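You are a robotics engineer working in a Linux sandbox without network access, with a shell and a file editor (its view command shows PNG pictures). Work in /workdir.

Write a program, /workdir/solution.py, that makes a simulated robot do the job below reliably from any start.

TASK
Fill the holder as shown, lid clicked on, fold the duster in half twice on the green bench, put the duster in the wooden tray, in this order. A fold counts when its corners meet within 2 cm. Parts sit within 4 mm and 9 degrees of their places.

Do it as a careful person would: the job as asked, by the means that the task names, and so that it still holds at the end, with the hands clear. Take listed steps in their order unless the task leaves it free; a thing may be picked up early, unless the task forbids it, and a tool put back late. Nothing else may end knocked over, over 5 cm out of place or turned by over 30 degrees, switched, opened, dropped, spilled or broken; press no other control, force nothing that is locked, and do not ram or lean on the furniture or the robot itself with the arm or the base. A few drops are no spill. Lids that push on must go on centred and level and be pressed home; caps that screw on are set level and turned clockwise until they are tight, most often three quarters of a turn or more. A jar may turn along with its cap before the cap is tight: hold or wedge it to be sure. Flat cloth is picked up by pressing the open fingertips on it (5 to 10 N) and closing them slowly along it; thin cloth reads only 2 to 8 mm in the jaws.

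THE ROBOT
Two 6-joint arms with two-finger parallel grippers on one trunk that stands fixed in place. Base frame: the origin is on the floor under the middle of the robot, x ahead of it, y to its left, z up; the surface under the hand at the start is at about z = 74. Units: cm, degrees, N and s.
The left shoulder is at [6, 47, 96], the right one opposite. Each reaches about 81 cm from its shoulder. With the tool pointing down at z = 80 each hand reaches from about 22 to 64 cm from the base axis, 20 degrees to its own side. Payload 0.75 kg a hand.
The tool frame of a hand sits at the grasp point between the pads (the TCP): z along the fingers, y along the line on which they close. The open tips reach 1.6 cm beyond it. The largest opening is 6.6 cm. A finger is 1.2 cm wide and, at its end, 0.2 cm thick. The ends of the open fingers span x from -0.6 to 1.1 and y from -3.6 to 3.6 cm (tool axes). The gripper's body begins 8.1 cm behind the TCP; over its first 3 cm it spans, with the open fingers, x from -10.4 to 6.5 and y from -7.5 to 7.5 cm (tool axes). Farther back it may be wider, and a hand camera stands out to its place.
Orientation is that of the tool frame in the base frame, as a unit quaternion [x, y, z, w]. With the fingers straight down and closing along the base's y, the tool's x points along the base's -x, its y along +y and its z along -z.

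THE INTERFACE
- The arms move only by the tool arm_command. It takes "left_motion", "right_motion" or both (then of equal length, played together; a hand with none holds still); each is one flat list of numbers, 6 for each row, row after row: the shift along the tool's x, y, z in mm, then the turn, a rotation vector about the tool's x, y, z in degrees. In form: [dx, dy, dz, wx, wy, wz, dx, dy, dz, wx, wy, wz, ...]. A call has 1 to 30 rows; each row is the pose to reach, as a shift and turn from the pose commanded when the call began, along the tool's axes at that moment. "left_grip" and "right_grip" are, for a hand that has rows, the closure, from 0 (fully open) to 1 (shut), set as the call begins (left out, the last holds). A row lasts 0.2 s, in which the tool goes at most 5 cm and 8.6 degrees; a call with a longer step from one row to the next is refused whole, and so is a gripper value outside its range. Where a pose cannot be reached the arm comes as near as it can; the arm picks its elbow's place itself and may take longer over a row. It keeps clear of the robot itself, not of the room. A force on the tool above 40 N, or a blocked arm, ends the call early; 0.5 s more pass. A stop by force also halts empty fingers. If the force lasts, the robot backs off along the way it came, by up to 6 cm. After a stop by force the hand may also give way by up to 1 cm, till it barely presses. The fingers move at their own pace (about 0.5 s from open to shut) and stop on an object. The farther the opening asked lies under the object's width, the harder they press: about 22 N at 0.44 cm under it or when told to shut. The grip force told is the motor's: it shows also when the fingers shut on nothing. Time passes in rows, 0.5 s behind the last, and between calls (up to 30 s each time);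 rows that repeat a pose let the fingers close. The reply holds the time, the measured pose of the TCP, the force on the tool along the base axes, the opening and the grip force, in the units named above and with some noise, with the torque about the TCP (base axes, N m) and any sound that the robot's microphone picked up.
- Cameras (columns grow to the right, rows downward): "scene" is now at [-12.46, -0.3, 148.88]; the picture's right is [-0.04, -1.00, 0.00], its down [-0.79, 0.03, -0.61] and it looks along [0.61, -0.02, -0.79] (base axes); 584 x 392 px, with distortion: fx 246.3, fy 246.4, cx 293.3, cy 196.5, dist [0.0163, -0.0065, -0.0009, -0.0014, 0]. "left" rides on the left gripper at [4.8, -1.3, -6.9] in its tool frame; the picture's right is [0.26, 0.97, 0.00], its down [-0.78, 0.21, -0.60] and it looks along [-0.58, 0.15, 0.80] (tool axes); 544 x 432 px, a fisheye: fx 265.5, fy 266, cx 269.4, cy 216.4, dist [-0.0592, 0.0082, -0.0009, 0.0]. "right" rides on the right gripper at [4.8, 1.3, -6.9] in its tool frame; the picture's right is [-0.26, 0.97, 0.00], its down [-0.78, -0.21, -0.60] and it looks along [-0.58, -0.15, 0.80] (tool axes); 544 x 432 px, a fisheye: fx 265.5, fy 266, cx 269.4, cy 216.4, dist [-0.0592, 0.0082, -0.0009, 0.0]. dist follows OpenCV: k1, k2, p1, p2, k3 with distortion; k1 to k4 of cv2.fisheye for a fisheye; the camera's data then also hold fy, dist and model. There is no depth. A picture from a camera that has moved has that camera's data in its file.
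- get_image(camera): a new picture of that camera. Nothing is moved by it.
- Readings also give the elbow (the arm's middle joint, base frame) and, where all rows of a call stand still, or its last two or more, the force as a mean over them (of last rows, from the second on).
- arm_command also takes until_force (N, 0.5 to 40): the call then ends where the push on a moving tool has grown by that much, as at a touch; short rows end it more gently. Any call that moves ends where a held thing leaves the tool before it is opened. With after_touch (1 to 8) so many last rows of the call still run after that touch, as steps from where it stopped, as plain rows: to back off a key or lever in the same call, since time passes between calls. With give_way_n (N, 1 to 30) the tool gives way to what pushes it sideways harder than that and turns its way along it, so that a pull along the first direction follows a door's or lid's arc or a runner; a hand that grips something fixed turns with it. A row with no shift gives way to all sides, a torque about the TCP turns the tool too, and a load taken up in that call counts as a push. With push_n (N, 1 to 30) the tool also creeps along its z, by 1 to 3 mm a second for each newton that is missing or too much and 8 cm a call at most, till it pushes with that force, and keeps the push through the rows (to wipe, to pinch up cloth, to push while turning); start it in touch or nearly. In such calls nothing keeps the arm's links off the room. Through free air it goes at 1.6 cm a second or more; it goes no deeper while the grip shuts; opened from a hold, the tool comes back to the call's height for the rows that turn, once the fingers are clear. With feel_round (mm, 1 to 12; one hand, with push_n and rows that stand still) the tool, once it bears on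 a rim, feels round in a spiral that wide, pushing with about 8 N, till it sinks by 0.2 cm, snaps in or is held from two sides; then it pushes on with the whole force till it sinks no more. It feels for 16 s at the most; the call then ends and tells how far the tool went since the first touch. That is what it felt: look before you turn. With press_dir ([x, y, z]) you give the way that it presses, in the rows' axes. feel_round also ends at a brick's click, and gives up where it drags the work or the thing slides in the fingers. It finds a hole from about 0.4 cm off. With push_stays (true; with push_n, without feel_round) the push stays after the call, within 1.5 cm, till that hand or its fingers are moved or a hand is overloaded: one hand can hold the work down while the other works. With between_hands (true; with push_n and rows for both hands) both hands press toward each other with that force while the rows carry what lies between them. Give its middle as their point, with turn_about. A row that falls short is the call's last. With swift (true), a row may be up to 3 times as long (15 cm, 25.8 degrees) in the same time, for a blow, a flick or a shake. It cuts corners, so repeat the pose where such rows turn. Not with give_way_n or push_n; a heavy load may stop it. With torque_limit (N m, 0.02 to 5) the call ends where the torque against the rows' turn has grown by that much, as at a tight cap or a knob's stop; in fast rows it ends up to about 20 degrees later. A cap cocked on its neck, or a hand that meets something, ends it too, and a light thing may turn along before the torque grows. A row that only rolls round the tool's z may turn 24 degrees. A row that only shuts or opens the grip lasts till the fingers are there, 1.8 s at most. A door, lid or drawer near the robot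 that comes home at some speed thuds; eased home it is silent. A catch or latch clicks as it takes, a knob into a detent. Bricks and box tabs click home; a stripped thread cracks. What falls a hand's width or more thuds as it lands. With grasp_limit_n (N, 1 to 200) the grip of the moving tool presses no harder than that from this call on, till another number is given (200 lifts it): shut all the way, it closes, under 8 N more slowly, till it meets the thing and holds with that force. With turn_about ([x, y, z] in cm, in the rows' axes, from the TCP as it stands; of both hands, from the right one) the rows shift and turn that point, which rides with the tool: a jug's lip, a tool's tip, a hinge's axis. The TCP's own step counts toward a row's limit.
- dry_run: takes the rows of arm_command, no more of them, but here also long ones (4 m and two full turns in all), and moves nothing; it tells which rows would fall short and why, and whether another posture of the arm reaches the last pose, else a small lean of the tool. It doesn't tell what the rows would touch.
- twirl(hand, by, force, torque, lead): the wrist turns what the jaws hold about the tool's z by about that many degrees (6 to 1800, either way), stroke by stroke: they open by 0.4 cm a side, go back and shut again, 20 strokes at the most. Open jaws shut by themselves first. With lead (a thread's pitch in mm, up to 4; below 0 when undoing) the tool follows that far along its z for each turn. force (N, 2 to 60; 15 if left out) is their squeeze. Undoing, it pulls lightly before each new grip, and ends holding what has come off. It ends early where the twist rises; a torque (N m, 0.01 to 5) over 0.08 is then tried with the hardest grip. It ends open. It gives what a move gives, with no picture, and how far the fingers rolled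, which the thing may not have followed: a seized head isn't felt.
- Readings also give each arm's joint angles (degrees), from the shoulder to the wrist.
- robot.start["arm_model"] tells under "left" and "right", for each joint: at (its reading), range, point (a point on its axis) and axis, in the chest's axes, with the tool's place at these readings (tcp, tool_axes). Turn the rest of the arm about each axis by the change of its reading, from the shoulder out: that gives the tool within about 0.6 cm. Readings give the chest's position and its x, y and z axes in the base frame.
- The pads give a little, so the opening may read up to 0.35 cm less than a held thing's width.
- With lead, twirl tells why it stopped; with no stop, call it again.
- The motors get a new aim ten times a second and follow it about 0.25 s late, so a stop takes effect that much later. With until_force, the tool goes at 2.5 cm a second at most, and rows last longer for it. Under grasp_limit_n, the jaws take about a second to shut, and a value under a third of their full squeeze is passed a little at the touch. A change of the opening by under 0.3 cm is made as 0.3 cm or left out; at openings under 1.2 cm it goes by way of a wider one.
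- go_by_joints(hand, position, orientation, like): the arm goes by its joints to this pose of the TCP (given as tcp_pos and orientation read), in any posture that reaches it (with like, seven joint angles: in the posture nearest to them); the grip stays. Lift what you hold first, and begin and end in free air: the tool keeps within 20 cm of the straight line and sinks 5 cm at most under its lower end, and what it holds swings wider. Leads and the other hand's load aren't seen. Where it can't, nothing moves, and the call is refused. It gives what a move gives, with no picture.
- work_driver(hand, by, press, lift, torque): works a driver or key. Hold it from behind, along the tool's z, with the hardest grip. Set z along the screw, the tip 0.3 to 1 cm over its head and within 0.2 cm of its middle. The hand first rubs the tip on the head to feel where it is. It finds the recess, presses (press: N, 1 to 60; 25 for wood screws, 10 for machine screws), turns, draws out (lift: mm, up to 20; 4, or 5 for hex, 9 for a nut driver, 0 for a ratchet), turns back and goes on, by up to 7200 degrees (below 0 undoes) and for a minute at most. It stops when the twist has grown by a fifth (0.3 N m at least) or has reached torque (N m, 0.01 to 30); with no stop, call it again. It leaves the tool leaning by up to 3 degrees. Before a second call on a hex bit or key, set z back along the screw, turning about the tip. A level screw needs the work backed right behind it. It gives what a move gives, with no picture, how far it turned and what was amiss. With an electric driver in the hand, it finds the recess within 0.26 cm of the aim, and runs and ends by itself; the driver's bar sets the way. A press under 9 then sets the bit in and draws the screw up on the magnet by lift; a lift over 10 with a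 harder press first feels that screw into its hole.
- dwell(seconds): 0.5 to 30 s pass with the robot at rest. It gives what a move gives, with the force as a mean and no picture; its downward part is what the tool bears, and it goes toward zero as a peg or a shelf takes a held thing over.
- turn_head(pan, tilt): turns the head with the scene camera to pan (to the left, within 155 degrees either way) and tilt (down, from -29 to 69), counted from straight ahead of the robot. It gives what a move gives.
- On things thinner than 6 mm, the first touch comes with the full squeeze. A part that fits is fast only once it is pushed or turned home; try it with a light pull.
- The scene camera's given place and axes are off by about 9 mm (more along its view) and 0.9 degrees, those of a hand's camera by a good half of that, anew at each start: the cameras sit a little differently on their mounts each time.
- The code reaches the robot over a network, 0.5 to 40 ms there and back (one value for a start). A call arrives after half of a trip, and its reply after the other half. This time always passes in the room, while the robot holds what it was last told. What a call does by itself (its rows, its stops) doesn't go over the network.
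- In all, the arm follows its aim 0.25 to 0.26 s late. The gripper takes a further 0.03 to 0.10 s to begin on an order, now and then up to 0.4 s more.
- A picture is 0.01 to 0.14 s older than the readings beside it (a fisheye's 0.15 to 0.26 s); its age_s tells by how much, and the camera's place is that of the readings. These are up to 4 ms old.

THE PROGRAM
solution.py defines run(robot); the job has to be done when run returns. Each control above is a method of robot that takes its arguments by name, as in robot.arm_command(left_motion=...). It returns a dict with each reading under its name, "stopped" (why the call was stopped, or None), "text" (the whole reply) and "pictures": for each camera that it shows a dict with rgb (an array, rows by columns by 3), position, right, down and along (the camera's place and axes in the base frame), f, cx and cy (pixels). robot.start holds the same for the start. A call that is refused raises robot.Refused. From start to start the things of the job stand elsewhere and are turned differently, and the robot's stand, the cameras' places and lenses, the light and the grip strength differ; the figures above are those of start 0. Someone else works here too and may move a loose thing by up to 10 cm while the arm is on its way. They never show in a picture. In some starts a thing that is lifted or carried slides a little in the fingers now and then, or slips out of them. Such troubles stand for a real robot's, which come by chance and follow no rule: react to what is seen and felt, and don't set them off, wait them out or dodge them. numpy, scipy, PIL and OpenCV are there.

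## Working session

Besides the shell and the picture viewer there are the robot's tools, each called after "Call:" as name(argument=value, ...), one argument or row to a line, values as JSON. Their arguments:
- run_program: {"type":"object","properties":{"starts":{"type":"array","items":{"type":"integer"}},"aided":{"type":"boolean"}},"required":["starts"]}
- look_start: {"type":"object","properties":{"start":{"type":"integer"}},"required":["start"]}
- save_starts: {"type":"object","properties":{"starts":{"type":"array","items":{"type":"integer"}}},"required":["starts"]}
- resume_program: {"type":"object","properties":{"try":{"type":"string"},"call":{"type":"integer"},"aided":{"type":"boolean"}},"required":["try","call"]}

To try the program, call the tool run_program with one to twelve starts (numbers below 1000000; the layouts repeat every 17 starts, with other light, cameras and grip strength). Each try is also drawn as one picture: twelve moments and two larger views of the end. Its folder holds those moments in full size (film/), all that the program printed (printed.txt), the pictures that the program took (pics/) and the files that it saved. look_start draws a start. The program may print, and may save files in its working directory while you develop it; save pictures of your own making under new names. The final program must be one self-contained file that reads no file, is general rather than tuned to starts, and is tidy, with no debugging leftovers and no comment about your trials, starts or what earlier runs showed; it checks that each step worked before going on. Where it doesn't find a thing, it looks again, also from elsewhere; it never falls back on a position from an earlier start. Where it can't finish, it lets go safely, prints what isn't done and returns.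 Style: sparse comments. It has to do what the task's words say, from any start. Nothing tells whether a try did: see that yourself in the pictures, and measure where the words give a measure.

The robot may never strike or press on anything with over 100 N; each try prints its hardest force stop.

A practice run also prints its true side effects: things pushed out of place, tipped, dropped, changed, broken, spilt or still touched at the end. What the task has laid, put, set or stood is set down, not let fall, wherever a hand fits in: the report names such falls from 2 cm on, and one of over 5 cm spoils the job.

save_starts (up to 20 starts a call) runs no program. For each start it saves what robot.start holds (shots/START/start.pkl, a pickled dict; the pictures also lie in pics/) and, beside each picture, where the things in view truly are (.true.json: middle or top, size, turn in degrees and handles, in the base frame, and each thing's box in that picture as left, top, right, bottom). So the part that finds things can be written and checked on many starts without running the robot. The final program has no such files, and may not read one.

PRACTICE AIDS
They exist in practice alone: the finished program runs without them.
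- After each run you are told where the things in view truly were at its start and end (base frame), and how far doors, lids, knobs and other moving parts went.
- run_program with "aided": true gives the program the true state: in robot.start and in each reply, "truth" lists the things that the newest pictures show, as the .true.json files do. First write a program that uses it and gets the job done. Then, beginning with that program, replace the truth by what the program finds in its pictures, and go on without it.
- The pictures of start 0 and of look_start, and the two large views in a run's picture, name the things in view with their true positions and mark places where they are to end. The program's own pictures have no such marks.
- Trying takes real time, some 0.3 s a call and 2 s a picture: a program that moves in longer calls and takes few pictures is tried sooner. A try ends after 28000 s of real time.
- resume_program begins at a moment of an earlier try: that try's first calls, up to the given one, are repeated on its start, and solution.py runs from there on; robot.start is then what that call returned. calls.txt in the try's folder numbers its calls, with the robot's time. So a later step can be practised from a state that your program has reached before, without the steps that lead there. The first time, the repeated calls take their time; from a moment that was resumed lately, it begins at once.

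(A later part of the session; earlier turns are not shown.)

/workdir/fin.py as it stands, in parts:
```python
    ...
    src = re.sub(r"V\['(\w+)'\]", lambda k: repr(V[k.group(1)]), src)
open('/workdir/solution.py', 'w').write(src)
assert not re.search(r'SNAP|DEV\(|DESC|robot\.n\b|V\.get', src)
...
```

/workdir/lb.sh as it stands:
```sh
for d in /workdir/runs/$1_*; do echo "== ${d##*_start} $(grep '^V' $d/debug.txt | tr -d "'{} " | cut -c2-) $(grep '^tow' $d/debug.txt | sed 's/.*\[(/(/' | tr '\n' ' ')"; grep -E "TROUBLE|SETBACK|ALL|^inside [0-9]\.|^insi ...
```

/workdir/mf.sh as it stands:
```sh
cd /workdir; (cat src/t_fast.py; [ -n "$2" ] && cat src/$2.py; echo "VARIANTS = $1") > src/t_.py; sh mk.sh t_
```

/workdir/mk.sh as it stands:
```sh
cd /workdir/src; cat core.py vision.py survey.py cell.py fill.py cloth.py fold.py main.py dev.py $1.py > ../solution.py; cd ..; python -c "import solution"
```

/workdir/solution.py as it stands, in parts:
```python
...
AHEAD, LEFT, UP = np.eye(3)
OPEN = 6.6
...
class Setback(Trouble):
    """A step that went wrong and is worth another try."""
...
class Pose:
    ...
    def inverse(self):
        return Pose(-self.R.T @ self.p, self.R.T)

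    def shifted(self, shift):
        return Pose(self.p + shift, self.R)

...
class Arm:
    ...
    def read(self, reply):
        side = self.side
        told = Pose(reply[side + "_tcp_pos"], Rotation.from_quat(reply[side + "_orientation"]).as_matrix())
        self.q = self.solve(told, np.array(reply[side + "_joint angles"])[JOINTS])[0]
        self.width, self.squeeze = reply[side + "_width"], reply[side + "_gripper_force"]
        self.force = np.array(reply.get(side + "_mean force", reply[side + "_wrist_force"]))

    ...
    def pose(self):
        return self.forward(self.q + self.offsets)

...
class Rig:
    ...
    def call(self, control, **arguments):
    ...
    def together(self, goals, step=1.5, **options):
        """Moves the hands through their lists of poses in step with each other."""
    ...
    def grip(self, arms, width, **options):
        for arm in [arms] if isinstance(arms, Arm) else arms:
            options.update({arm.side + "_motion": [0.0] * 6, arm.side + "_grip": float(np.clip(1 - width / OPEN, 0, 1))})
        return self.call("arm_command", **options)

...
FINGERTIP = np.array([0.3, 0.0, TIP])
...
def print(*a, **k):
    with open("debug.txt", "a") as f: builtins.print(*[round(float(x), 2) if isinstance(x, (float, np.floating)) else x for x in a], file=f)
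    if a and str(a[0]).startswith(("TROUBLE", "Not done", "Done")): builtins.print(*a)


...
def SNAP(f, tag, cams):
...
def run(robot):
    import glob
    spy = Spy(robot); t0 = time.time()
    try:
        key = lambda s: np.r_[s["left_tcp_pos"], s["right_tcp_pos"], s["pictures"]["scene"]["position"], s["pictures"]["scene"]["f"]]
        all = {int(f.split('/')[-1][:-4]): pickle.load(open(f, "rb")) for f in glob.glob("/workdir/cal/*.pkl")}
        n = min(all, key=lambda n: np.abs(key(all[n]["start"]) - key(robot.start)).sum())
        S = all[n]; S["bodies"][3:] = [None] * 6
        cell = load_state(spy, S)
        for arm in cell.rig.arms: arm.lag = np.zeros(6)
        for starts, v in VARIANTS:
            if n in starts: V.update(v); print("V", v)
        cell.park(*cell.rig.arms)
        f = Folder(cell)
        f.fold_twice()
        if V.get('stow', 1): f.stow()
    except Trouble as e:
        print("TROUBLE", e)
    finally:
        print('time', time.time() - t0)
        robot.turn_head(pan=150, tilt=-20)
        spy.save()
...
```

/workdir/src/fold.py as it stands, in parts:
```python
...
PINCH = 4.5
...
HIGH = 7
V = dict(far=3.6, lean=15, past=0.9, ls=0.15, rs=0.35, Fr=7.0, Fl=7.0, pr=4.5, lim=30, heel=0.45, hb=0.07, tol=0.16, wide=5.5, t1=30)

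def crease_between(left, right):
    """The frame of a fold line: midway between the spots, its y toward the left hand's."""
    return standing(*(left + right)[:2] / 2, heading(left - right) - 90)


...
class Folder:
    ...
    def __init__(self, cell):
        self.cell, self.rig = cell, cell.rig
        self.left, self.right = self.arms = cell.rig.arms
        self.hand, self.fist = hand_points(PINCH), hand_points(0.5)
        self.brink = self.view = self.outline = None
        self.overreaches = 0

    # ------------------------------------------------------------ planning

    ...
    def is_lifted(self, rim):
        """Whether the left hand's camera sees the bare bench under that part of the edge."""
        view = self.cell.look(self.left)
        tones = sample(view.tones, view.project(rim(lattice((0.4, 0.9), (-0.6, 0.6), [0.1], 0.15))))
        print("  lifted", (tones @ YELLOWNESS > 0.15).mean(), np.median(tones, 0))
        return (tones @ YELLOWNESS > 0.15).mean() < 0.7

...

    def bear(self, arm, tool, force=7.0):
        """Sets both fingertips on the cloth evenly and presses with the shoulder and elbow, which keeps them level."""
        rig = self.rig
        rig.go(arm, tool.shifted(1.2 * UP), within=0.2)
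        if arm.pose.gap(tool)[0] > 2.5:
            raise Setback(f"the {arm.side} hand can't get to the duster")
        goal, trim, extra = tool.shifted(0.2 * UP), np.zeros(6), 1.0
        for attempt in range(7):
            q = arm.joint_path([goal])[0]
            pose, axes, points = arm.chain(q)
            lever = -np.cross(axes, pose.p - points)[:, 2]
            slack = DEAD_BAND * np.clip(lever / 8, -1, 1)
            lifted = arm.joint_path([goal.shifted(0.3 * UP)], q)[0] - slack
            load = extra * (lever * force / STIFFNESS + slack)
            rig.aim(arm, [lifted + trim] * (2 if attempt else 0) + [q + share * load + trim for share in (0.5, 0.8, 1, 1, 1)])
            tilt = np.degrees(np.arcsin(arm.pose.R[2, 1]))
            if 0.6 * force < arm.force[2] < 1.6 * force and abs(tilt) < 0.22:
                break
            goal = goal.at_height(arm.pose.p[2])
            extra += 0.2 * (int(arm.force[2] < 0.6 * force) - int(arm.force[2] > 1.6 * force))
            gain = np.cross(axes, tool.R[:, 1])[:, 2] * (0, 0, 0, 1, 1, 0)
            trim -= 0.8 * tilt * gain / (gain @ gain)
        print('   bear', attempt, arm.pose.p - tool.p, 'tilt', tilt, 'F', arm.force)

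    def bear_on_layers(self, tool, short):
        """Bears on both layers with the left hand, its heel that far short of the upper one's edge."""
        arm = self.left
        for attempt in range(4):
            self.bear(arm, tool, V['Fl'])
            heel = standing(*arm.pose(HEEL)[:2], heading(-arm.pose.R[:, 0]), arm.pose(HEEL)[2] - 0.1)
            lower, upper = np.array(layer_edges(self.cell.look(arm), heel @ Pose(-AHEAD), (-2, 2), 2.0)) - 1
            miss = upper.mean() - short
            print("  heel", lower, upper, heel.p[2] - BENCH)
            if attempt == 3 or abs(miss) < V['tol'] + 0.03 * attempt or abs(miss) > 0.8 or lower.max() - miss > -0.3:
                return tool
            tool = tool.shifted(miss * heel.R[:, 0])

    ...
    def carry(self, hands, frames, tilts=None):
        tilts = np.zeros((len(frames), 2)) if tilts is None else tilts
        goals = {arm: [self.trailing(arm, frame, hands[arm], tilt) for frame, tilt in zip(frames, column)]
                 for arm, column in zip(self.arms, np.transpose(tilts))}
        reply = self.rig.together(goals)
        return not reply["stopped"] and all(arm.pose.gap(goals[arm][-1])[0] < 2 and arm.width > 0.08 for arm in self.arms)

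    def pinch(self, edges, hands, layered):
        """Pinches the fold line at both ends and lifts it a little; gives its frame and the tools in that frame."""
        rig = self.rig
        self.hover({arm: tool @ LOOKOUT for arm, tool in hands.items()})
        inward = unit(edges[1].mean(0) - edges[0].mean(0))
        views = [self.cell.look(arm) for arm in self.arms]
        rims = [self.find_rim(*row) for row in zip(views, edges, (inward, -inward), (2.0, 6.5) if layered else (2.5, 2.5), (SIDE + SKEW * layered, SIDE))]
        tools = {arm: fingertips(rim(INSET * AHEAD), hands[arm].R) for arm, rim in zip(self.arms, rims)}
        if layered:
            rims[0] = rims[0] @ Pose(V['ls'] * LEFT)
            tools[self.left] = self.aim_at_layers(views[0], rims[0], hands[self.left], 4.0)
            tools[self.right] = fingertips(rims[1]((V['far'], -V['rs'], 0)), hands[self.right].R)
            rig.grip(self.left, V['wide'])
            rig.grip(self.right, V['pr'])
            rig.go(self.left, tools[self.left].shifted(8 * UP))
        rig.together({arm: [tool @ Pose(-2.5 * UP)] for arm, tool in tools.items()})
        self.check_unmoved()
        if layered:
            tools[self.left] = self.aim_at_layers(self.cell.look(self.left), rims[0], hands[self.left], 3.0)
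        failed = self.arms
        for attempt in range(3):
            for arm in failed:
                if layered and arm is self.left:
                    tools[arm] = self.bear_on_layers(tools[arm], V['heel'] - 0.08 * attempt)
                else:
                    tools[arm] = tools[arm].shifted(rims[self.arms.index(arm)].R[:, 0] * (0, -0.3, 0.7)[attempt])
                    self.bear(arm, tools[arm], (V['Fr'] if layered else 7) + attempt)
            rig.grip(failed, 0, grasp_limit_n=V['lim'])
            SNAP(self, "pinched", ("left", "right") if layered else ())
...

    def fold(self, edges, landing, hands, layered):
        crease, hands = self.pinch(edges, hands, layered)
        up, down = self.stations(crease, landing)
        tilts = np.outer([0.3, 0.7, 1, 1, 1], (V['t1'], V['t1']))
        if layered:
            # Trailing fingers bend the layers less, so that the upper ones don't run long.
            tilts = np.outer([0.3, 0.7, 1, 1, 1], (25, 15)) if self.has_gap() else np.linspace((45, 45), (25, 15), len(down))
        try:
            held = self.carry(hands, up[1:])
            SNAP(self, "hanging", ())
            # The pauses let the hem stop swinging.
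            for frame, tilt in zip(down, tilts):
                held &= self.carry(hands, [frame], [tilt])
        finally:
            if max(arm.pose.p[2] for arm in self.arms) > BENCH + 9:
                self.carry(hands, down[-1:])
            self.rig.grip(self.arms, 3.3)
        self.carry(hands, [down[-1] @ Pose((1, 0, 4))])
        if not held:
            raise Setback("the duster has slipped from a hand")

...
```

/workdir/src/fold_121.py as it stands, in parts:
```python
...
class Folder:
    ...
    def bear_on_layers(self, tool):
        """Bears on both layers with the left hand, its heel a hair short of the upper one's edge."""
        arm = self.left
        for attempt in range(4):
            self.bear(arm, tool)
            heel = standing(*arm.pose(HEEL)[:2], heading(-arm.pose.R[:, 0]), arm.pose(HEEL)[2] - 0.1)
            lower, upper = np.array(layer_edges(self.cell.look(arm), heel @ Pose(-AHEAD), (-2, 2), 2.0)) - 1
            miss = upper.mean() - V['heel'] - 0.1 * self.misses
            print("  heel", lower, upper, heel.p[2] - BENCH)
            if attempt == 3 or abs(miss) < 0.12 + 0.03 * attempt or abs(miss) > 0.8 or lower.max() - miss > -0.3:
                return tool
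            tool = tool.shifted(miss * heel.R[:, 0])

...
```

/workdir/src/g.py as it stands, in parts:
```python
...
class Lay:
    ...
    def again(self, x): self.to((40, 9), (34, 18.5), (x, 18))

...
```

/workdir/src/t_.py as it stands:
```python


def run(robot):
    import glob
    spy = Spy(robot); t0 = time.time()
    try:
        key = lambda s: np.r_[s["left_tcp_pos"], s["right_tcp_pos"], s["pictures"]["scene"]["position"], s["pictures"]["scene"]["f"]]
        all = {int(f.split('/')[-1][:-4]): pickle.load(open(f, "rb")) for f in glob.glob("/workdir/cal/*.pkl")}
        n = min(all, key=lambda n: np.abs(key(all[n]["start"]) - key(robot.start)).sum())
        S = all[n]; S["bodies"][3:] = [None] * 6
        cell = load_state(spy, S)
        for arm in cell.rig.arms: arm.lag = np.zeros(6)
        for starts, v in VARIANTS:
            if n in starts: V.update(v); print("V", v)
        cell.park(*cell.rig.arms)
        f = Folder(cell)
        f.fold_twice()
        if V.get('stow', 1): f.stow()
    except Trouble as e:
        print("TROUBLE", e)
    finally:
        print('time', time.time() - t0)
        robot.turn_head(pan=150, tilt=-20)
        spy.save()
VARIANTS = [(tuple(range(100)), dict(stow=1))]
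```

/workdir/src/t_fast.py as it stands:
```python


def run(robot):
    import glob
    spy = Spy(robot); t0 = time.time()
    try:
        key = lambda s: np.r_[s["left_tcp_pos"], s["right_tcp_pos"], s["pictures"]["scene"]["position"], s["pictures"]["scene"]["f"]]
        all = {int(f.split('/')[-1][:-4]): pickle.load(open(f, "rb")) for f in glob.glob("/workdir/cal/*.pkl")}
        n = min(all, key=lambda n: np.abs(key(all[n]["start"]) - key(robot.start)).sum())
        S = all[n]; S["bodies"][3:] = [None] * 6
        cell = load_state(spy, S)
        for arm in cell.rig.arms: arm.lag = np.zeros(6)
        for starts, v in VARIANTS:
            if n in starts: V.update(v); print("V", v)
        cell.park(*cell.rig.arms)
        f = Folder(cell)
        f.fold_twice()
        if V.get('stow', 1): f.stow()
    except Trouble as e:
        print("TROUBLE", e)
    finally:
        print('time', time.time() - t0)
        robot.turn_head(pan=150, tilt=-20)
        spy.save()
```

```bash
cd /workdir && python - <<'E'
s=open('src/fold.py').read()
a=s.index("        failed = self.arms\n"); b=s.index("    def fold(self, edges")
new='''        force = 7.0 + 1.5 * min(self.misses, 2)
        if layered:
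            tools[self.left] = self.bear_on_layers(tools[self.left], force)
        else:
            self.bear(self.left, tools[self.left], force)
        self.bear(self.right, tools[self.right], force)
        rig.grip(self.arms, 0, grasp_limit_n=30)
        SNAP(self, "closing", ())
        for _ in range(3):
            if any(arm.width > 0.42 for arm in self.arms):
                rig.call("dwell", seconds=1.5)
        SNAP(self, "pinched", ("left", "right") if layered else ())
        crease = crease_between(*(tool(FINGERTIP) for tool in tools.values()))
        hands = {arm: crease.inverse() @ tool for arm, tool in tools.items()}
        if all(arm.width > 0.08 for arm in self.arms):
            self.carry(hands, [crease.shifted(3 * UP)])
            if all(0.08 < arm.width < 0.95 for arm in self.arms) and (not layered or self.is_lifted(rims[0])):
                return crease, hands
            rig.together({arm: [tool.shifted(-0.3 * UP)] for arm, tool in tools.items()}, step=0.8, pressing=True)
        print("  AGAIN", self.left.width, self.right.width)
        # Opening the fingers on the bench spreads the ridge out again.
        self.open(layered)
        self.misses += 1
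        raise Setback("the duster is not in both hands")

'''
s=s[:a]+new+s[b:]
s=s.replace('''            rig.grip(self.left, V['wide'])
            rig.grip(self.right, V['pr'])
''','''            self.open(layered)
''')
s=s.replace('''    def pinch(self, edges, hands, layered):''','''    def open(self, layered):
        self.rig.call("arm_command", left_motion=[0.0] * 6, right_motion=[0.0] * 6,
                      left_grip=1 - (V['wide'] if layered else PINCH) / OPEN, right_grip=1 - PINCH / OPEN)

    def pinch(self, edges, hands, layered):''')
s=s.replace("def bear_on_layers(self, tool, short):","def bear_on_layers(self, tool, force):").replace("its heel that far short of the upper one's edge","its heel just short of the upper one's edge")
s=s.replace("self.bear(arm, tool, V['Fl'])","self.bear(arm, tool, force)").replace("miss = upper.mean() - short","miss = upper.mean() - V['heel']")
s=s.replace("self.overreaches = 0\n\n","self.overreaches = self.misses = 0\n\n",1)
s=s.replace("                self.overreaches = 0\n","                self.overreaches = self.misses = 0\n")
s=s.replace("rs=0.35, Fr=7.0, Fl=7.0, pr=4.5, lim=30,","rs=0.22,")
s=s.replace("def bear(self, arm, tool, force=7.0):","def bear(self, arm, tool, force):")
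open('src/fold.py','w').write(s)
E
sh mf.sh "[((0,2,3,4,8,9), dict(stow=0,sab=1)),((12,13,34,36,38,42), dict(stow=0,sab=2))]"
python - <<'E'
s=open('/workdir/solution.py').read()
s=s.replace("tilt = np.degrees(np.arcsin(arm.pose.R[2, 1]))\n","tilt = np.degrees(np.arcsin(arm.pose.R[2, 1])) - (2.5 * V['sg'] if arm is self.right and V.get('now') else 0)\n")
s=s.replace("        force = 7.0 + 1.5 * min(self.misses, 2)\n","        force = 7.0 + 1.5 * min(self.misses, 2)\n        V['now'] = V['sab'] == 1 + layered and not V.get('done'); V['done'] = V.get('done') or V['now']\n")
s=s.replace("""            if n in starts: V.update(v); print("V", v)""","""            if n in starts: V.update(v); print("V", v); V['sg'] = 1 if starts.index(n) % 2 else -1""")
open('/workdir/solution.py','w').write(s)
print(s.count("V['sg']"),s.count("V['now']"))
E
grep -n "misses" src/fold.py
```

```text
2 2
40:        self.overreaches = self.misses = 0
332:        force = 7.0 + 1.5 * min(self.misses, 2)
354:        self.misses += 1
447:                self.overreaches = self.misses = 0
```

Call:
run_program(
  starts=[0,2,3,4,8,9,12,13,34,36,38,42],
  aided=true,
)

```text
start 0: the program ran to its end; ended at 235 s after 120 calls; force stops 0; side effects: none; picture: runs/152_start0/film.png
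truly, at the start (base frame, cm): polish tin middle [42.6, 28.0, 76.1], turned -127.0 degrees; lemon oil bottle middle [49.0, 45.1, 78.7], turned 162.0 degrees; round wax brush middle [49.6, 22.2, 79.6], turned -173.0 degrees; pale filler stick middle [43.6, 42.2, 77.1], turned 76.0 degrees; dark filler stick middle [29.1, 27.3, 77.1], turned -91.0 degrees; red lid middle [39.0, 18.1, 74.6], turned 103.0 degrees; duster middle [49.1, -3.8, 74.0], its own corners [[31.6, 14.1, 74.1], [31.5, -20.2, 74.1], [65.7, -21.0, 74.1], [65.8, 13.4, 74.1]], 100% lying open; green bench top [65.0, -3.0, 74.0], turned -90.0 degrees; wooden tray top [45.5, -36.4, 74.5], turned -105.0 degrees; wooden tray middle [45.5, -36.4, 75.5], turned -105.0 degrees; leaflet middle [80.7, 25.6, 87.3], turned -107.0 degrees
truly, at the end (base frame, cm): polish tin middle [42.6, 28.0, 76.1], turned -127.0 degrees; lemon oil bottle middle [49.0, 45.1, 78.7], turned 162.0 degrees; pale filler stick middle [43.6, 42.2, 77.1], turned 76.0 degrees; dark filler stick middle [29.1, 27.3, 77.1], turned -91.0 degrees; red lid middle [39.0, 18.1, 74.6], turned 103.0 degrees; duster middle [37.4, -8.9, 74.6], its own corners [[30.1, -0.4, 74.1], [30.0, -0.4, 74.4], [29.5, 0.2, 74.2], [29.6, -1.3, 74.1]], 27% lying open; wooden tray top [45.5, -36.4, 74.5], turned -105.0 degrees; wooden tray middle [45.5, -36.4, 75.5], turned -105.0 degrees

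start 2: the program ran to its end; ended at 268 s after 138 calls; force stops 0; side effects: none; picture: runs/152_start2/film.png
truly, at the start (base frame, cm): polish tin middle [53.2, 21.0, 76.1], turned 99.0 degrees; lemon oil bottle middle [38.3, 22.6, 78.7], turned 89.0 degrees; round wax brush middle [40.6, 45.1, 79.6], turned -74.0 degrees; pale filler stick middle [47.9, 21.5, 77.1], turned 169.0 degrees; dark filler stick middle [48.9, 38.5, 77.1], turned 12.0 degrees; red lid middle [37.9, 31.0, 74.6], turned 60.0 degrees; duster middle [56.7, -9.5, 74.0], its own corners [[38.9, 8.1, 74.1], [39.5, -26.3, 74.1], [73.6, -26.3, 74.1], [73.1, 8.0, 74.1]], 100% lying open; green bench top [70.0, -8.0, 74.0], turned -90.0 degrees; wooden tray top [47.2, -46.2, 74.5], turned -80.0 degrees
truly, at the end (base frame, cm): polish tin middle [53.2, 21.0, 76.1], turned 99.0 degrees; lemon oil bottle middle [38.3, 22.6, 78.7], turned 89.0 degrees; round wax brush middle [40.6, 45.1, 79.6], turned -74.0 degrees; pale filler stick middle [47.9, 21.5, 77.1], turned 169.0 degrees; dark filler stick middle [48.9, 38.5, 77.1], turned 12.0 degrees; red lid middle [37.9, 31.0, 74.6], turned 60.0 degrees; duster middle [39.4, -10.9, 74.8], its own corners [[32.1, -2.7, 74.1], [32.1, -2.6, 74.4], [31.7, -2.0, 74.2], [31.8, -2.9, 74.1]], 27% lying open; wooden tray middle [47.2, -46.2, 75.5], turned -80.0 degrees

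start 3: the program ran to its end; ended at 241 s after 124 calls; force stops 0; side effects: none; picture: runs/152_start3/film.png
truly, at the start (base frame, cm): polish tin middle [36.4, 29.0, 76.1], turned -5.0 degrees; lemon oil bottle middle [26.7, 48.6, 78.7], turned 24.0 degrees; round wax brush middle [24.7, 40.5, 79.6], turned -137.0 degrees; pale filler stick middle [30.2, 33.5, 77.1], turned -83.0 degrees; dark filler stick middle [39.6, 57.8, 77.1], turned -53.0 degrees; red lid middle [27.3, 26.4, 74.6], turned 106.0 degrees; duster middle [39.9, 1.3, 74.0], its own corners [[20.8, 17.4, 74.1], [24.1, -16.8, 74.1], [58.1, -14.1, 74.1], [54.8, 20.0, 74.1]], 100% lying open; green bench top [60.0, 2.0, 74.0], turned -90.0 degrees; wooden tray middle [47.4, -35.8, 75.5], turned -75.0 degrees
truly, at the end (base frame, cm): polish tin middle [36.4, 29.0, 76.1], turned -5.0 degrees; red lid middle [27.3, 26.4, 74.6], turned 106.0 degrees; duster middle [37.3, -9.1, 74.5], its own corners [[29.6, -0.1, 74.1], [29.4, -1.4, 74.4], [28.9, -1.6, 74.2], [29.4, -0.9, 74.2]], 26% lying open; green bench top [60.0, 2.0, 74.0], turned -90.0 degrees; wooden tray middle [47.4, -35.8, 75.5], turned -75.0 degrees

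start 4: the program ran to its end; ended at 216 s after 110 calls; force stops 0; side effects: none; picture: runs/152_start4/film.png
truly, at the start (base frame, cm): polish tin middle [45.1, 20.2, 76.1], turned 174.0 degrees; lemon oil bottle middle [28.2, 36.7, 78.7], turned 114.0 degrees; round wax brush middle [55.0, 48.4, 79.6], turned 48.0 degrees; pale filler stick middle [42.3, 38.7, 77.1], turned -110.0 degrees; dark filler stick middle [47.3, 27.7, 77.1], turned 65.0 degrees; red lid middle [36.2, 23.6, 74.6], turned 104.0 degrees; duster middle [43.7, -6.0, 74.0], its own corners [[26.7, 12.4, 74.1], [25.7, -22.0, 74.1], [59.9, -23.5, 74.1], [60.7, 10.7, 74.1]], 100% lying open; green bench top [65.0, -3.0, 74.0], turned -90.0 degrees; wooden tray top [55.1, -39.1, 74.5], turned -94.0 degrees
truly, at the end (base frame, cm): polish tin middle [45.1, 20.2, 76.1], turned 174.0 degrees; round wax brush middle [55.0, 48.4, 79.6], turned 48.0 degrees; pale filler stick middle [42.3, 38.7, 77.1], turned -110.0 degrees; dark filler stick middle [47.3, 27.7, 77.1], turned 65.0 degrees; red lid middle [36.2, 23.6, 74.6], turned 104.0 degrees; duster middle [37.1, -8.6, 74.7], its own corners [[29.5, -0.5, 74.1], [29.2, -0.7, 74.4], [28.9, -0.2, 74.2], [29.2, -1.1, 74.1]], 26% lying open; green bench top [65.0, -3.0, 74.0], turned -90.0 degrees; wooden tray top [55.1, -39.1, 74.5], turned -94.0 degrees; wooden tray middle [55.1, -39.1, 75.5], turned -94.0 degrees

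start 8: the program ran to its end; ended at 234 s after 118 calls; force stops 0; side effects: none; picture: runs/152_start8/film.png
truly, at the start (base frame, cm): polish tin middle [40.7, 20.7, 76.1], turned -104.0 degrees; lemon oil bottle middle [41.3, 39.5, 78.7], turned -97.0 degrees; round wax brush middle [49.6, 29.5, 79.6], turned 103.0 degrees; pale filler stick middle [37.8, 32.3, 77.1], turned 117.0 degrees; dark filler stick middle [56.9, 46.0, 77.1], turned -82.0 degrees; red lid middle [29.5, 40.2, 74.6], turned 76.0 degrees; duster middle [47.6, -4.9, 74.0], its own corners [[30.5, 13.4, 74.1], [29.7, -20.9, 74.1], [63.8, -22.4, 74.1], [64.6, 11.8, 74.1]], 100% lying open; green bench top [65.0, -3.0, 74.0], turned -90.0 degrees; wooden tray top [55.9, -43.3, 74.5], turned -63.0 degrees
truly, at the end (base frame, cm): polish tin middle [40.7, 20.7, 76.1], turned -104.0 degrees; lemon oil bottle middle [41.3, 39.5, 78.7], turned -97.0 degrees; round wax brush middle [49.6, 29.5, 79.6], turned 103.0 degrees; pale filler stick middle [37.8, 32.3, 77.1], turned 117.0 degrees; dark filler stick middle [56.9, 46.0, 77.1], turned -82.0 degrees; duster middle [36.6, -8.9, 74.7], its own corners [[29.3, -0.5, 74.1], [29.1, -0.8, 74.4], [28.8, -0.2, 74.2], [28.8, -1.2, 74.1]], 27% lying open; wooden tray middle [55.9, -43.3, 75.5], turned -63.0 degrees

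start 9: the program ran to its end; ended at 167 s after 88 calls; force stops 0; side effects: none; picture: runs/152_start9/film.png
truly, at the start (base frame, cm): polish tin middle [40.1, 29.4, 76.1], turned 36.0 degrees; lemon oil bottle middle [41.5, 17.8, 78.7], turned 180.0 degrees; round wax brush middle [41.0, 39.8, 79.6], turned -85.0 degrees; pale filler stick middle [32.5, 30.5, 77.1], turned -55.0 degrees; dark filler stick middle [47.7, 43.1, 77.1], turned 42.0 degrees; red lid middle [41.7, 47.8, 74.6], turned 80.0 degrees; duster middle [44.3, -3.4, 74.0], its own corners [[25.5, 13.2, 74.1], [28.0, -21.1, 74.1], [62.2, -19.3, 74.1], [59.7, 15.0, 74.1]], 100% lying open; green bench top [65.0, -3.0, 74.0], turned -90.0 degrees; wooden tray top [55.9, -44.2, 74.5], turned -75.0 degrees
truly, at the end (base frame, cm): polish tin middle [40.1, 29.4, 76.1], turned 36.0 degrees; lemon oil bottle middle [41.5, 17.8, 78.7], turned 180.0 degrees; round wax brush middle [41.0, 39.8, 79.6], turned -85.0 degrees; pale filler stick middle [32.5, 30.5, 77.1], turned -55.0 degrees; dark filler stick middle [47.7, 43.1, 77.1], turned 42.0 degrees; red lid middle [41.7, 47.8, 74.6], turned 80.0 degrees; duster middle [36.8, -8.9, 74.5], its own corners [[29.8, 0.1, 74.1], [29.3, -1.4, 74.3], [27.0, -1.3, 74.1], [31.0, 0.4, 74.2]], 29% lying open; wooden tray middle [55.9, -44.2, 75.5], turned -75.0 degrees

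start 12: the program ran to its end; ended at 221 s after 118 calls; force stops 0; side effects: none; picture: runs/152_start12/film.png
truly, at the start (base frame, cm): polish tin middle [27.4, 36.7, 76.1], turned -134.0 degrees; lemon oil bottle middle [26.7, 26.8, 78.7], turned 75.0 degrees; round wax brush middle [38.6, 44.1, 79.6], turned 120.0 degrees; pale filler stick middle [32.4, 51.0, 77.1], turned -79.0 degrees; dark filler stick middle [37.2, 35.7, 77.1], turned 15.0 degrees; red lid middle [31.7, 19.6, 74.6], turned 16.0 degrees; duster middle [40.2, -0.9, 74.0], its own corners [[23.2, 17.5, 74.1], [22.2, -16.9, 74.1], [56.4, -18.5, 74.1], [57.2, 15.8, 74.1]], 100% lying open; green bench top [60.0, -3.0, 74.0], turned -90.0 degrees; wooden tray top [51.3, -44.4, 74.5], turned -96.0 degrees
truly, at the end (base frame, cm): round wax brush middle [38.6, 44.1, 79.6], turned 120.0 degrees; dark filler stick middle [37.2, 35.7, 77.1], turned 15.0 degrees; red lid middle [31.7, 19.6, 74.6], turned 16.0 degrees; duster middle [36.9, -8.3, 74.5], its own corners [[30.0, 0.5, 74.1], [29.8, 0.5, 74.4], [28.8, 0.1, 74.2], [29.3, 0.0, 74.1]], 28% lying open; green bench top [60.0, -3.0, 74.0], turned -90.0 degrees; wooden tray top [51.3, -44.4, 74.5], turned -96.0 degrees; wooden tray middle [51.3, -44.4, 75.5], turned -96.0 degrees

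start 13: the program ran to its end; ended at 227 s after 117 calls; force stops 0; side effects: none; picture: runs/152_start13/film.png
truly, at the start (base frame, cm): polish tin middle [45.0, 33.1, 76.1], turned -153.0 degrees; lemon oil bottle middle [44.9, 61.3, 78.7], turned 135.0 degrees; round wax brush middle [48.6, 40.9, 79.6], turned -35.0 degrees; pale filler stick middle [49.1, 54.9, 77.1], turned -142.0 degrees; dark filler stick middle [36.3, 27.8, 77.1], turned -67.0 degrees; red lid middle [33.7, 49.2, 74.6], turned 39.0 degrees; duster middle [43.5, 4.9, 74.0], its own corners [[26.9, 23.7, 74.1], [25.1, -10.6, 74.1], [59.2, -13.1, 74.1], [61.0, 21.2, 74.1]], 100% lying open; green bench top [65.0, 7.0, 74.0], turned -90.0 degrees; wooden tray top [48.6, -33.5, 74.5], turned -78.0 degrees; wooden tray middle [48.6, -33.5, 75.5], turned -78.0 degrees
truly, at the end (base frame, cm): polish tin middle [45.0, 33.1, 76.1], turned -153.0 degrees; lemon oil bottle middle [44.9, 61.3, 78.7], turned 135.0 degrees; round wax brush middle [48.6, 40.9, 79.6], turned -35.0 degrees; pale filler stick middle [49.1, 54.9, 77.1], turned -142.0 degrees; dark filler stick middle [36.3, 27.8, 77.1], turned -67.0 degrees; red lid middle [33.7, 49.2, 74.6], turned 39.0 degrees; duster middle [36.6, -8.4, 74.7], its own corners [[28.9, 0.0, 74.1], [28.5, -0.8, 74.4], [28.7, 0.7, 74.3], [29.1, -0.5, 74.2]], 26% lying open; green bench top [65.0, 7.0, 74.0], turned -90.0 degrees; wooden tray top [48.6, -33.5, 74.5], turned -78.0 degrees; wooden tray middle [48.6, -33.5, 75.5], turned -78.0 degrees

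start 34: the program ran to its end; ended at 226 s after 117 calls; force stops 0; side effects: none; picture: runs/152_start34/film.png
truly, at the start (base frame, cm): polish tin middle [42.6, 28.0, 76.1], turned -127.0 degrees; lemon oil bottle middle [49.0, 45.1, 78.7], turned 162.0 degrees; round wax brush middle [49.6, 22.2, 79.6], turned -173.0 degrees; pale filler stick middle [43.6, 42.2, 77.1], turned 76.0 degrees; dark filler stick middle [29.1, 27.3, 77.1], turned -91.0 degrees; red lid middle [39.0, 18.1, 74.6], turned 103.0 degrees; duster middle [49.1, -3.8, 74.0], its own corners [[31.6, 14.1, 74.1], [31.5, -20.2, 74.1], [65.7, -21.0, 74.1], [65.8, 13.4, 74.1]], 100% lying open; green bench top [65.0, -3.0, 74.0], turned -90.0 degrees; wooden tray top [45.5, -36.4, 74.5], turned -105.0 degrees; leaflet middle [80.7, 25.6, 87.3], turned -107.0 degrees
truly, at the end (base frame, cm): polish tin middle [42.6, 28.0, 76.1], turned -127.0 degrees; lemon oil bottle middle [49.0, 45.1, 78.7], turned 162.0 degrees; pale filler stick middle [43.6, 42.2, 77.1], turned 76.0 degrees; dark filler stick middle [29.1, 27.3, 77.1], turned -91.0 degrees; red lid middle [39.0, 18.1, 74.6], turned 103.0 degrees; duster middle [37.8, -8.3, 74.7], its own corners [[31.1, 0.8, 74.1], [30.7, 0.3, 74.4], [30.3, 0.6, 74.2], [30.6, 0.3, 74.1]], 27% lying open; wooden tray top [45.5, -36.4, 74.5], turned -105.0 degrees; wooden tray middle [45.5, -36.4, 75.5], turned -105.0 degrees

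start 36: the program ran to its end; ended at 326 s after 175 calls; force stops 0; side effects: none; picture: runs/152_start36/film.png
truly, at the start (base frame, cm): polish tin middle [53.2, 21.0, 76.1], turned 99.0 degrees; lemon oil bottle middle [38.3, 22.6, 78.7], turned 89.0 degrees; round wax brush middle [40.6, 45.1, 79.6], turned -74.0 degrees; pale filler stick middle [47.9, 21.5, 77.1], turned 169.0 degrees; dark filler stick middle [48.9, 38.5, 77.1], turned 12.0 degrees; red lid middle [37.9, 31.0, 74.6], turned 60.0 degrees; duster middle [56.7, -9.5, 74.0], its own corners [[38.9, 8.1, 74.1], [39.5, -26.3, 74.1], [73.6, -26.3, 74.1], [73.1, 8.0, 74.1]], 100% lying open; green bench top [70.0, -8.0, 74.0], turned -90.0 degrees; wooden tray top [47.2, -46.2, 74.5], turned -80.0 degrees; wooden tray middle [47.2, -46.2, 75.5], turned -80.0 degrees
truly, at the end (base frame, cm): lemon oil bottle middle [38.3, 22.6, 78.7], turned 89.0 degrees; round wax brush middle [40.6, 45.1, 79.6], turned -74.0 degrees; dark filler stick middle [48.9, 38.5, 77.1], turned 12.0 degrees; red lid middle [37.9, 31.0, 74.6], turned 60.0 degrees; duster middle [38.7, -9.3, 74.6], its own corners [[29.7, -2.0, 74.1], [32.3, -0.3, 74.3], [30.6, -1.1, 74.3], [30.6, -1.8, 74.2]], 27% lying open; wooden tray middle [47.2, -46.2, 75.5], turned -80.0 degrees

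start 38: the program ran to its end; ended at 215 s after 116 calls; force stops 0; side effects: none; picture: runs/152_start38/film.png
truly, at the start (base frame, cm): polish tin middle [45.1, 20.2, 76.1], turned 174.0 degrees; lemon oil bottle middle [28.3, 36.7, 78.7], turned 114.0 degrees; round wax brush middle [55.0, 48.4, 79.6], turned 48.0 degrees; pale filler stick middle [42.3, 38.7, 77.1], turned -110.0 degrees; dark filler stick middle [47.3, 27.7, 77.1], turned 65.0 degrees; red lid middle [36.2, 23.6, 74.6], turned 104.0 degrees; duster middle [43.7, -6.0, 74.0], its own corners [[26.7, 12.4, 74.1], [25.7, -22.0, 74.1], [59.9, -23.6, 74.1], [60.7, 10.7, 74.1]], 100% lying open; green bench top [65.0, -3.0, 74.0], turned -90.0 degrees; wooden tray top [55.1, -39.1, 74.5], turned -94.0 degrees
truly, at the end (base frame, cm): round wax brush middle [55.0, 48.4, 79.6], turned 48.0 degrees; pale filler stick middle [42.3, 38.7, 77.1], turned -110.0 degrees; red lid middle [36.2, 23.6, 74.6], turned 104.0 degrees; duster middle [37.0, -7.8, 74.7], its own corners [[30.3, 0.8, 74.1], [29.4, 0.0, 74.3], [28.9, 1.4, 74.1], [30.9, 0.8, 74.1]], 27% lying open; wooden tray middle [55.1, -39.1, 75.5], turned -94.0 degrees

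start 42: the program ran to its end; ended at 286 s after 158 calls; force stops 0; side effects: none; picture: runs/152_start42/film.png
truly, at the start (base frame, cm): polish tin middle [40.7, 20.7, 76.1], turned -104.0 degrees; lemon oil bottle middle [41.3, 39.5, 78.7], turned -97.0 degrees; round wax brush middle [49.6, 29.5, 79.6], turned 103.0 degrees; pale filler stick middle [37.8, 32.3, 77.1], turned 117.0 degrees; dark filler stick middle [56.9, 46.0, 77.1], turned -82.0 degrees; red lid middle [29.5, 40.2, 74.6], turned 76.0 degrees; duster middle [47.6, -4.9, 74.0], its own corners [[30.5, 13.4, 74.1], [29.7, -20.9, 74.1], [63.8, -22.4, 74.1], [64.6, 11.9, 74.1]], 100% lying open; green bench top [65.0, -3.0, 74.0], turned -90.0 degrees; wooden tray top [55.9, -43.3, 74.5], turned -63.0 degrees
truly, at the end (base frame, cm): pale filler stick middle [37.8, 32.3, 77.1], turned 117.0 degrees; duster middle [37.1, -10.5, 74.9], its own corners [[29.0, -4.1, 74.1], [28.6, -2.3, 74.2], [28.6, -1.3, 74.1], [29.0, -4.8, 74.2]], 27% lying open; wooden tray middle [55.9, -43.3, 75.5], turned -63.0 degrees
```

```bash
cd /workdir && for s in 0 2 3 4 8 9 12 13 34 36 38 42; do echo "== $s"; grep "closing\|pinched\|AGAIN\|outline\|SETBACK\|#" runs/152_start$s/debug.txt | sed 's/outline area/oa/' | grep -v "not in both" | cut -c1-130 | awk '/closing/{split($0,a," w "); c=a[2]; next} /pinched/{print $0 "  (was " c ")"; next} {print}' | tail -n +2; done
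```

```text
== 0
31 pinched c3 63.2 15.1 c0 -29.3 -1.1 c1-2 -34.0 -1.5 c2 4.6 -34.0 w 0.7 0.0  (was )
  AGAIN 0.7 0.0
39 oa 1156 ext 33.4 33.4 c3 65.4 13.4 c0 -33.6 0.7 c1-2 -33.9 0.6 c2 0.2 -34.3
61 pinched c3 63.4 13.5 c0 -29.8 0.5 c1-2 -30 0.5 c2 0.3 -34.4 w 0.26 0.7  (was )
   #62 'stopped in row 4 (right hand): the held thing left the tool 
77 oa 614 ext 17.0 34.2 c3 28.9 15.3 c0 -0.5 0.6 c1-2 0.1 0.5 c2 -1.5 -34.3
102 pinched c3 28.2 13.2 c0 -0.1 0.6 c1-2 0.3 0.5 c2 -0.9 -30.3 w 0.88 0.55  (was )
119 oa 320 ext 17.3 16.3 c3 29.6 -1.3 x 0.5 0.4 -0.1 y 0.9 0.9 1.5 ALL 1.5
== 2
28 oa 1162 ext 34.0 33.6 c3 69.4 8.2 c0 -34.2 -0.2 c1-2 -34.2 -0.3 c2 0.9 -34.3
49 pinched c3 67.4 7.7 c0 -29.3 2.5 c1-2 -33.9 2.9 c2 0.1 -34.4 w 0.2 0.0  (was )
  AGAIN 0.2 0.0
57 oa 1151 ext 33.8 33.5 c3 69.6 7.7 c0 -34.0 0.7 c1-2 -33.7 0.6 c2 -0.3 -34.3
80 pinched c3 67.6 7.6 c0 -29.9 0.9 c1-2 -29.9 0.9 c2 -0.3 -34.4 w 0.64 0.27  (was )
96 oa 603 ext 17.1 33.9 c3 30.8 11.7 c0 -0.1 0.7 c1-2 -0.1 0.7 c2 -0.4 -34.4
119 pinched c3 30.4 9.8 c0 0.2 0.8 c1-2 0.2 0.6 c2 -0.4 -30.2 w 0.27 0.17  (was )
  SETBACK the left hand can't reach [46.6 -4.2 83.8]
137 oa 305 ext 17.4 16.3 c3 31.8 -2.9 x 0.3 0.3 -0.1 y 0.2 0.3 0.9 ALL 0.9
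== 3
28 pinched c3 52.0 22.2 c0 -28.9 -4.8 c1-2 -33.4 -5.6 c2 8.4 -33.3 w 0.66 0.0  (was )
  AGAIN 0.66 0.0
36 oa 1143 ext 32.6 33.9 c3 54.0 20.6 c0 -32.7 -3.6 c1-2 -33.1 -3.8 c2 4.2 -33.8
58 pinched c3 52.4 20.3 c0 -29.3 -3.0 c1-2 -29.3 -3.3 c2 4.1 -33.9 w 0.72 0.18  (was )
74 oa 615 ext 17.4 34.1 c3 28.7 13.2 c0 -0.5 0.7 c1-2 -0.4 0.5 c2 -0.1 -34.3
106 pinched c3 27.9 11.2 c0 -0.5 0.7 c1-2 -0.1 0.4 c2 0.5 -30 w 0.22 0.84  (was )
123 oa 312 ext 16.7 16.8 c3 29.4 -0.9 x 0.2 0 -0.5 y 0.8 -0.5 -0.7 ALL 1.7
== 4
28 pinched c3 58.6 10.5 c0 -29.4 3.8 c1-2 -33.7 4.3 c2 -1.6 -34.4 w 0.76 0.0  (was )
  AGAIN 0.76 0.0
36 oa 1160 ext 33.6 33.8 c3 60.7 10.3 c0 -33.9 2.4 c1-2 -33.7 2.2 c2 -1.9 -34.1
52 pinched c3 58.3 10.8 c0 -29.5 1.7 c1-2 -29.7 1.7 c2 -1.1 -34.4 w 0.22 0.22  (was )
68 oa 608 ext 17.0 34.1 c3 30.1 12.0 c0 -0.3 0.6 c1-2 -0.1 0.5 c2 -0.6 -34.3
92 pinched c3 29.6 10 c0 0 0.9 c1-2 0.2 0.4 c2 -0.7 -30 w 0.27 0.38  (was )
109 oa 313 ext 17.9 15.9 c3 29.2 -1.1 x 0.3 0 -0.3 y 0.6 0.4 0.9 ALL 1.0
== 8
25 pinched c3 61.6 14.0 c0 -29.1 -0.7 c1-2 -33.9 -1.1 c2 4.4 -34.0 w 0.76 0.0  (was )
  AGAIN 0.76 0.0
33 oa 1190 ext 34.3 33.4 c3 63.8 12.2 c0 -33.4 1.0 c1-2 -34.0 0.9 c2 0.2 -34.3
54 pinched c3 61.8 12.3 c0 -29.5 0.7 c1-2 -29.7 0.6 c2 0.1 -34.3 w 0.69 0.2  (was )
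70 oa 627 ext 17.1 34.0 c3 29.3 11.0 c0 -0.1 0.7 c1-2 0 0.6 c2 0 -34.3
98 pinched c3 28.8 9.2 c0 0.3 0.7 c1-2 0.3 0.5 c2 0 -30.2 w 0.69 0.2  (was )
117 oa 328 ext 18.1 16.2 c3 28.8 -1.2 x 0.5 0.3 0 y 0.7 0.4 1.0 ALL 1.0
== 9
24 pinched c3 57.6 14.2 c0 -29.7 0.2 c1-2 -28.1 0.2 c2 0.6 -34.4 w 0.2 0.68  (was )
41 oa 609 ext 16.4 34.2 c3 30 11.8 c0 -0.3 1.0 c1-2 1.4 1.0 c2 0 -34.4
69 pinched c3 29.1 9.3 c0 0.4 1.5 c1-2 1.4 0.8 c2 0.5 -30.2 w 0.68 0.26  (was )
87 oa 346 ext 19.2 14.9 c3 31.0 0.4 x -1.2 -1.7 -4.0 y -0.3 -1.8 -1.7 ALL 4.3
== 12
19 pinched c3 55.1 16.0 c0 -29.7 1.5 c1-2 -30 1.5 c2 -0.8 -34.4 w 0.19 0.19  (was )
34 oa 627 ext 17.9 33.9 c3 29.8 12.1 c0 -0.5 0.7 c1-2 -0.4 0.6 c2 0.5 -34.3
62 pinched c3 30.8 10 c0 -0.2 1.1 c1-2 -0.2 0.3 c2 -4.7 -29.8 w 0.78 0.0  (was )
  AGAIN 0.78 0.0
   #64 {'the right forearm leant on something, up to 10 N': ''} 
   #65 {'the right forearm leant on something, up to 10 N': ''} 
71 oa 610 ext 17.0 34.2 c3 30.8 11.9 c0 -0.2 1.1 c1-2 -0.2 0.2 c2 -1.8 -33.4
99 pinched c3 30.5 10.4 c0 0.1 0.8 c1-2 0 0.4 c2 -1.5 -30.2 w 0.84 0.65  (was )
117 oa 333 ext 17.6 16.4 c3 29.3 0 x 0.7 0.5 -0.5 y 0.5 0.5 0.1 ALL 1.3
== 13
23 pinched c3 58.8 21.4 c0 -29.9 2.1 c1-2 -29.7 2.0 c2 -1.7 -34.3 w 0.46 0.2  (was )
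39 oa 623 ext 17.0 34.4 c3 29.9 15.1 c0 -0.3 0.8 c1-2 0 0.8 c2 -0.3 -34.4
70 pinched c3 26.0 12.1 c0 -0.1 2.0 c1-2 -0.2 1.2 c2 3.7 -29.1 w 0.73 0.0  (was )
  AGAIN 0.73 0.0
78 oa 606 ext 16.3 34.0 c3 29.1 14.0 c0 0.4 1.8 c1-2 -0.1 1.0 c2 0.3 -32.9
99 pinched c3 28.7 12.4 c0 0.6 1.6 c1-2 0 1.3 c2 0.1 -29.2 w 0.2 0.2  (was )
116 oa 312 ext 17.3 16.3 c3 29.1 -0.5 x -0.2 -0.6 -0.4 y 0.5 -0.3 1.2 ALL 1.5
== 34
19 pinched c3 63.6 13.4 c0 -29.6 0.8 c1-2 -29.8 0.8 c2 -0.2 -34.4 w 0.24 0.2  (was )
35 oa 621 ext 17.3 34.0 c3 30.2 15.6 c0 -0.3 0.6 c1-2 0 0.6 c2 -0.4 -34.4
61 pinched c3 30.8 13.5 c0 0 0.8 c1-2 0.1 0 c2 -4.7 -29.7 w 0.76 0.0  (was )
  AGAIN 0.76 0.0
   #63 {'left hand out of reach, approached as far as the arm can': 'row 3 (row 3: the arm would meet the other arm; short by 1.4 
71 oa 601 ext 16.9 33.5 c3 30.8 15.1 c0 -0.1 0.9 c1-2 0.2 -0.1 c2 -2.5 -32.7
97 pinched c3 30.3 13.0 c0 0.2 1.1 c1-2 -0.2 1.2 c2 -1.9 -29.7 w 0.25 0.2  (was )
116 oa 316 ext 18.1 15.8 c3 30.6 0.3 x 0.5 0.1 -0.3 y 0.5 0 0.3 ALL 0.8
== 36
  SETBACK the left hand can't reach [56.7  5.8 75.8]
22 oa 1203 ext 34.9 33.4 c3 73.1 8.0 c0 -34.2 0.1 c1-2 -34.1 0 c2 0.5 -34.3
42 oa 1206 ext 34.5 33.8 c3 69.8 7.6 c0 -34.2 0.5 c1-2 -34.2 0.4 c2 0.2 -34.3
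59 pinched c3 67.8 7.5 c0 -30 0.7 c1-2 -29.9 0.7 c2 -0.1 -34.4 w 0.2 0.21  (was )
75 oa 628 ext 17.5 34.3 c3 31.5 11.5 c0 0 1.1 c1-2 -0.5 1.0 c2 0.5 -34.3
121 pinched c3 28.0 8.9 c0 -0.3 1.8 c1-2 -0.7 1.5 c2 3.6 -29.0 w 0.27 0.0  (was )
  AGAIN 0.27 0.0
   #123 {'left hand out of reach, approached as far as the arm can': 'row 2 (row 2: the arm would meet the other arm; short by 1.3
   #124 {'left hand out of reach, approached as far as the arm can': 'row 1 (row 1: the arm would meet the other arm; short by 1.4
131 oa 613 ext 17.8 33.7 c3 30.4 10.3 c0 0.1 1.8 c1-2 -0.7 1.4 c2 1.4 -32.9
156 pinched c3 30.6 9.4 c0 -0.2 1.0 c1-2 -0.8 1.7 c2 1.1 -29.7 w 0.21 0.24  (was )
174 oa 317 ext 16.8 15.9 c3 30.6 -1.8 x -0.9 1.7 0 y -0.2 1.5 0.7 ALL 3.1
== 38
19 pinched c3 58.6 10.7 c0 -29.7 1.6 c1-2 -29.8 1.5 c2 -1.0 -34.3 w 0.2 0.2  (was )
35 oa 616 ext 16.8 34.0 c3 30.3 12.0 c0 -0.2 0.7 c1-2 0.1 0.6 c2 -0.8 -34.3
66 pinched c3 31.0 9.9 c0 0.1 0.9 c1-2 0.2 0.2 c2 -5.3 -29.4 w 0.73 0.0  (was )
  AGAIN 0.73 0.0
   #68 {'left hand out of reach, approached as far as the arm can': 'row 2 (row 2: the arm would meet the other arm; short by 0.3 
   #69 {'left hand out of reach, approached as far as the arm can': 'row 1 (row 1: the arm would meet the other arm; short by 1.5 
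75 oa 601 ext 16.8 33.2 c3 31.0 11.6 c0 0 0.9 c1-2 0.1 0.2 c2 -2.5 -33.1
98 pinched c3 29.5 9.3 c0 0.3 0.8 c1-2 0 1.1 c2 -1.0 -29.3 w 0.26 0.23  (was )
115 oa 334 ext 18.5 16.1 c3 30.9 0.8 x -0.6 -1.5 -2.0 y 0 -0.8 0.6 ALL 2.1
== 42
22 pinched c3 62.3 12.1 c0 -29.8 1.2 c1-2 -30 1.1 c2 -0.4 -34.3 w 0.21 0.35  (was )
38 oa 621 ext 17.0 34.3 c3 30.2 11.7 c0 -0.3 0.7 c1-2 0 0.6 c2 -0.8 -34.3
61 pinched c3 25.8 8.9 c0 -0.9 0.5 c1-2 -0.7 1.5 c2 4.3 -28.9 w 0.32 0.0  (was )
  AGAIN 0.32 0.0
   #63 {'left hand out of reach, approached as far as the arm can': 'row 3 (row 3: the arm would meet the other arm; short by 1.5 
   #64 {'left hand out of reach, approached as far as the arm can': 'row 1 (row 1: the arm would meet the other arm; short by 1.4 
   #66 'stopped in row 7 (right hand): the arm was blocked 
71 oa 601 ext 17.6 33.4 c3 28.7 11.4 c0 -0.7 0.7 c1-2 -0.5 1.1 c2 0.5 -32.7
102 pinched c3 28.9 10.3 c0 -0.2 0.7 c1-2 0.1 0.8 c2 -1.2 -28.6 w 0.62 0.21  (was )
  AGAIN 0.25 0.21
   #107 {'left hand out of reach, approached as far as the arm can': 'row 2 (row 2: the arm would meet the other arm; short by 0.9
   #108 {'left hand out of reach, approached as far as the arm can': 'row 1 (row 1: the arm would meet the other arm; short by 1.4
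115 oa 566 ext 17.0 32.3 c3 29.7 11.1 c0 -0.3 1.1 c1-2 0.3 0.9 c2 -1.7 -31.7
139 pinched c3 28.9 9.4 c0 -0.3 0.8 c1-2 0.6 0.6 c2 -1.1 -27.8 w 0.21 0.28  (was )
157 oa 329 ext 18.5 16.0 c3 29.0 -4.8 x 0 -0.4 -0.4 y 0.7 2.5 3.5 ALL 3.5
```

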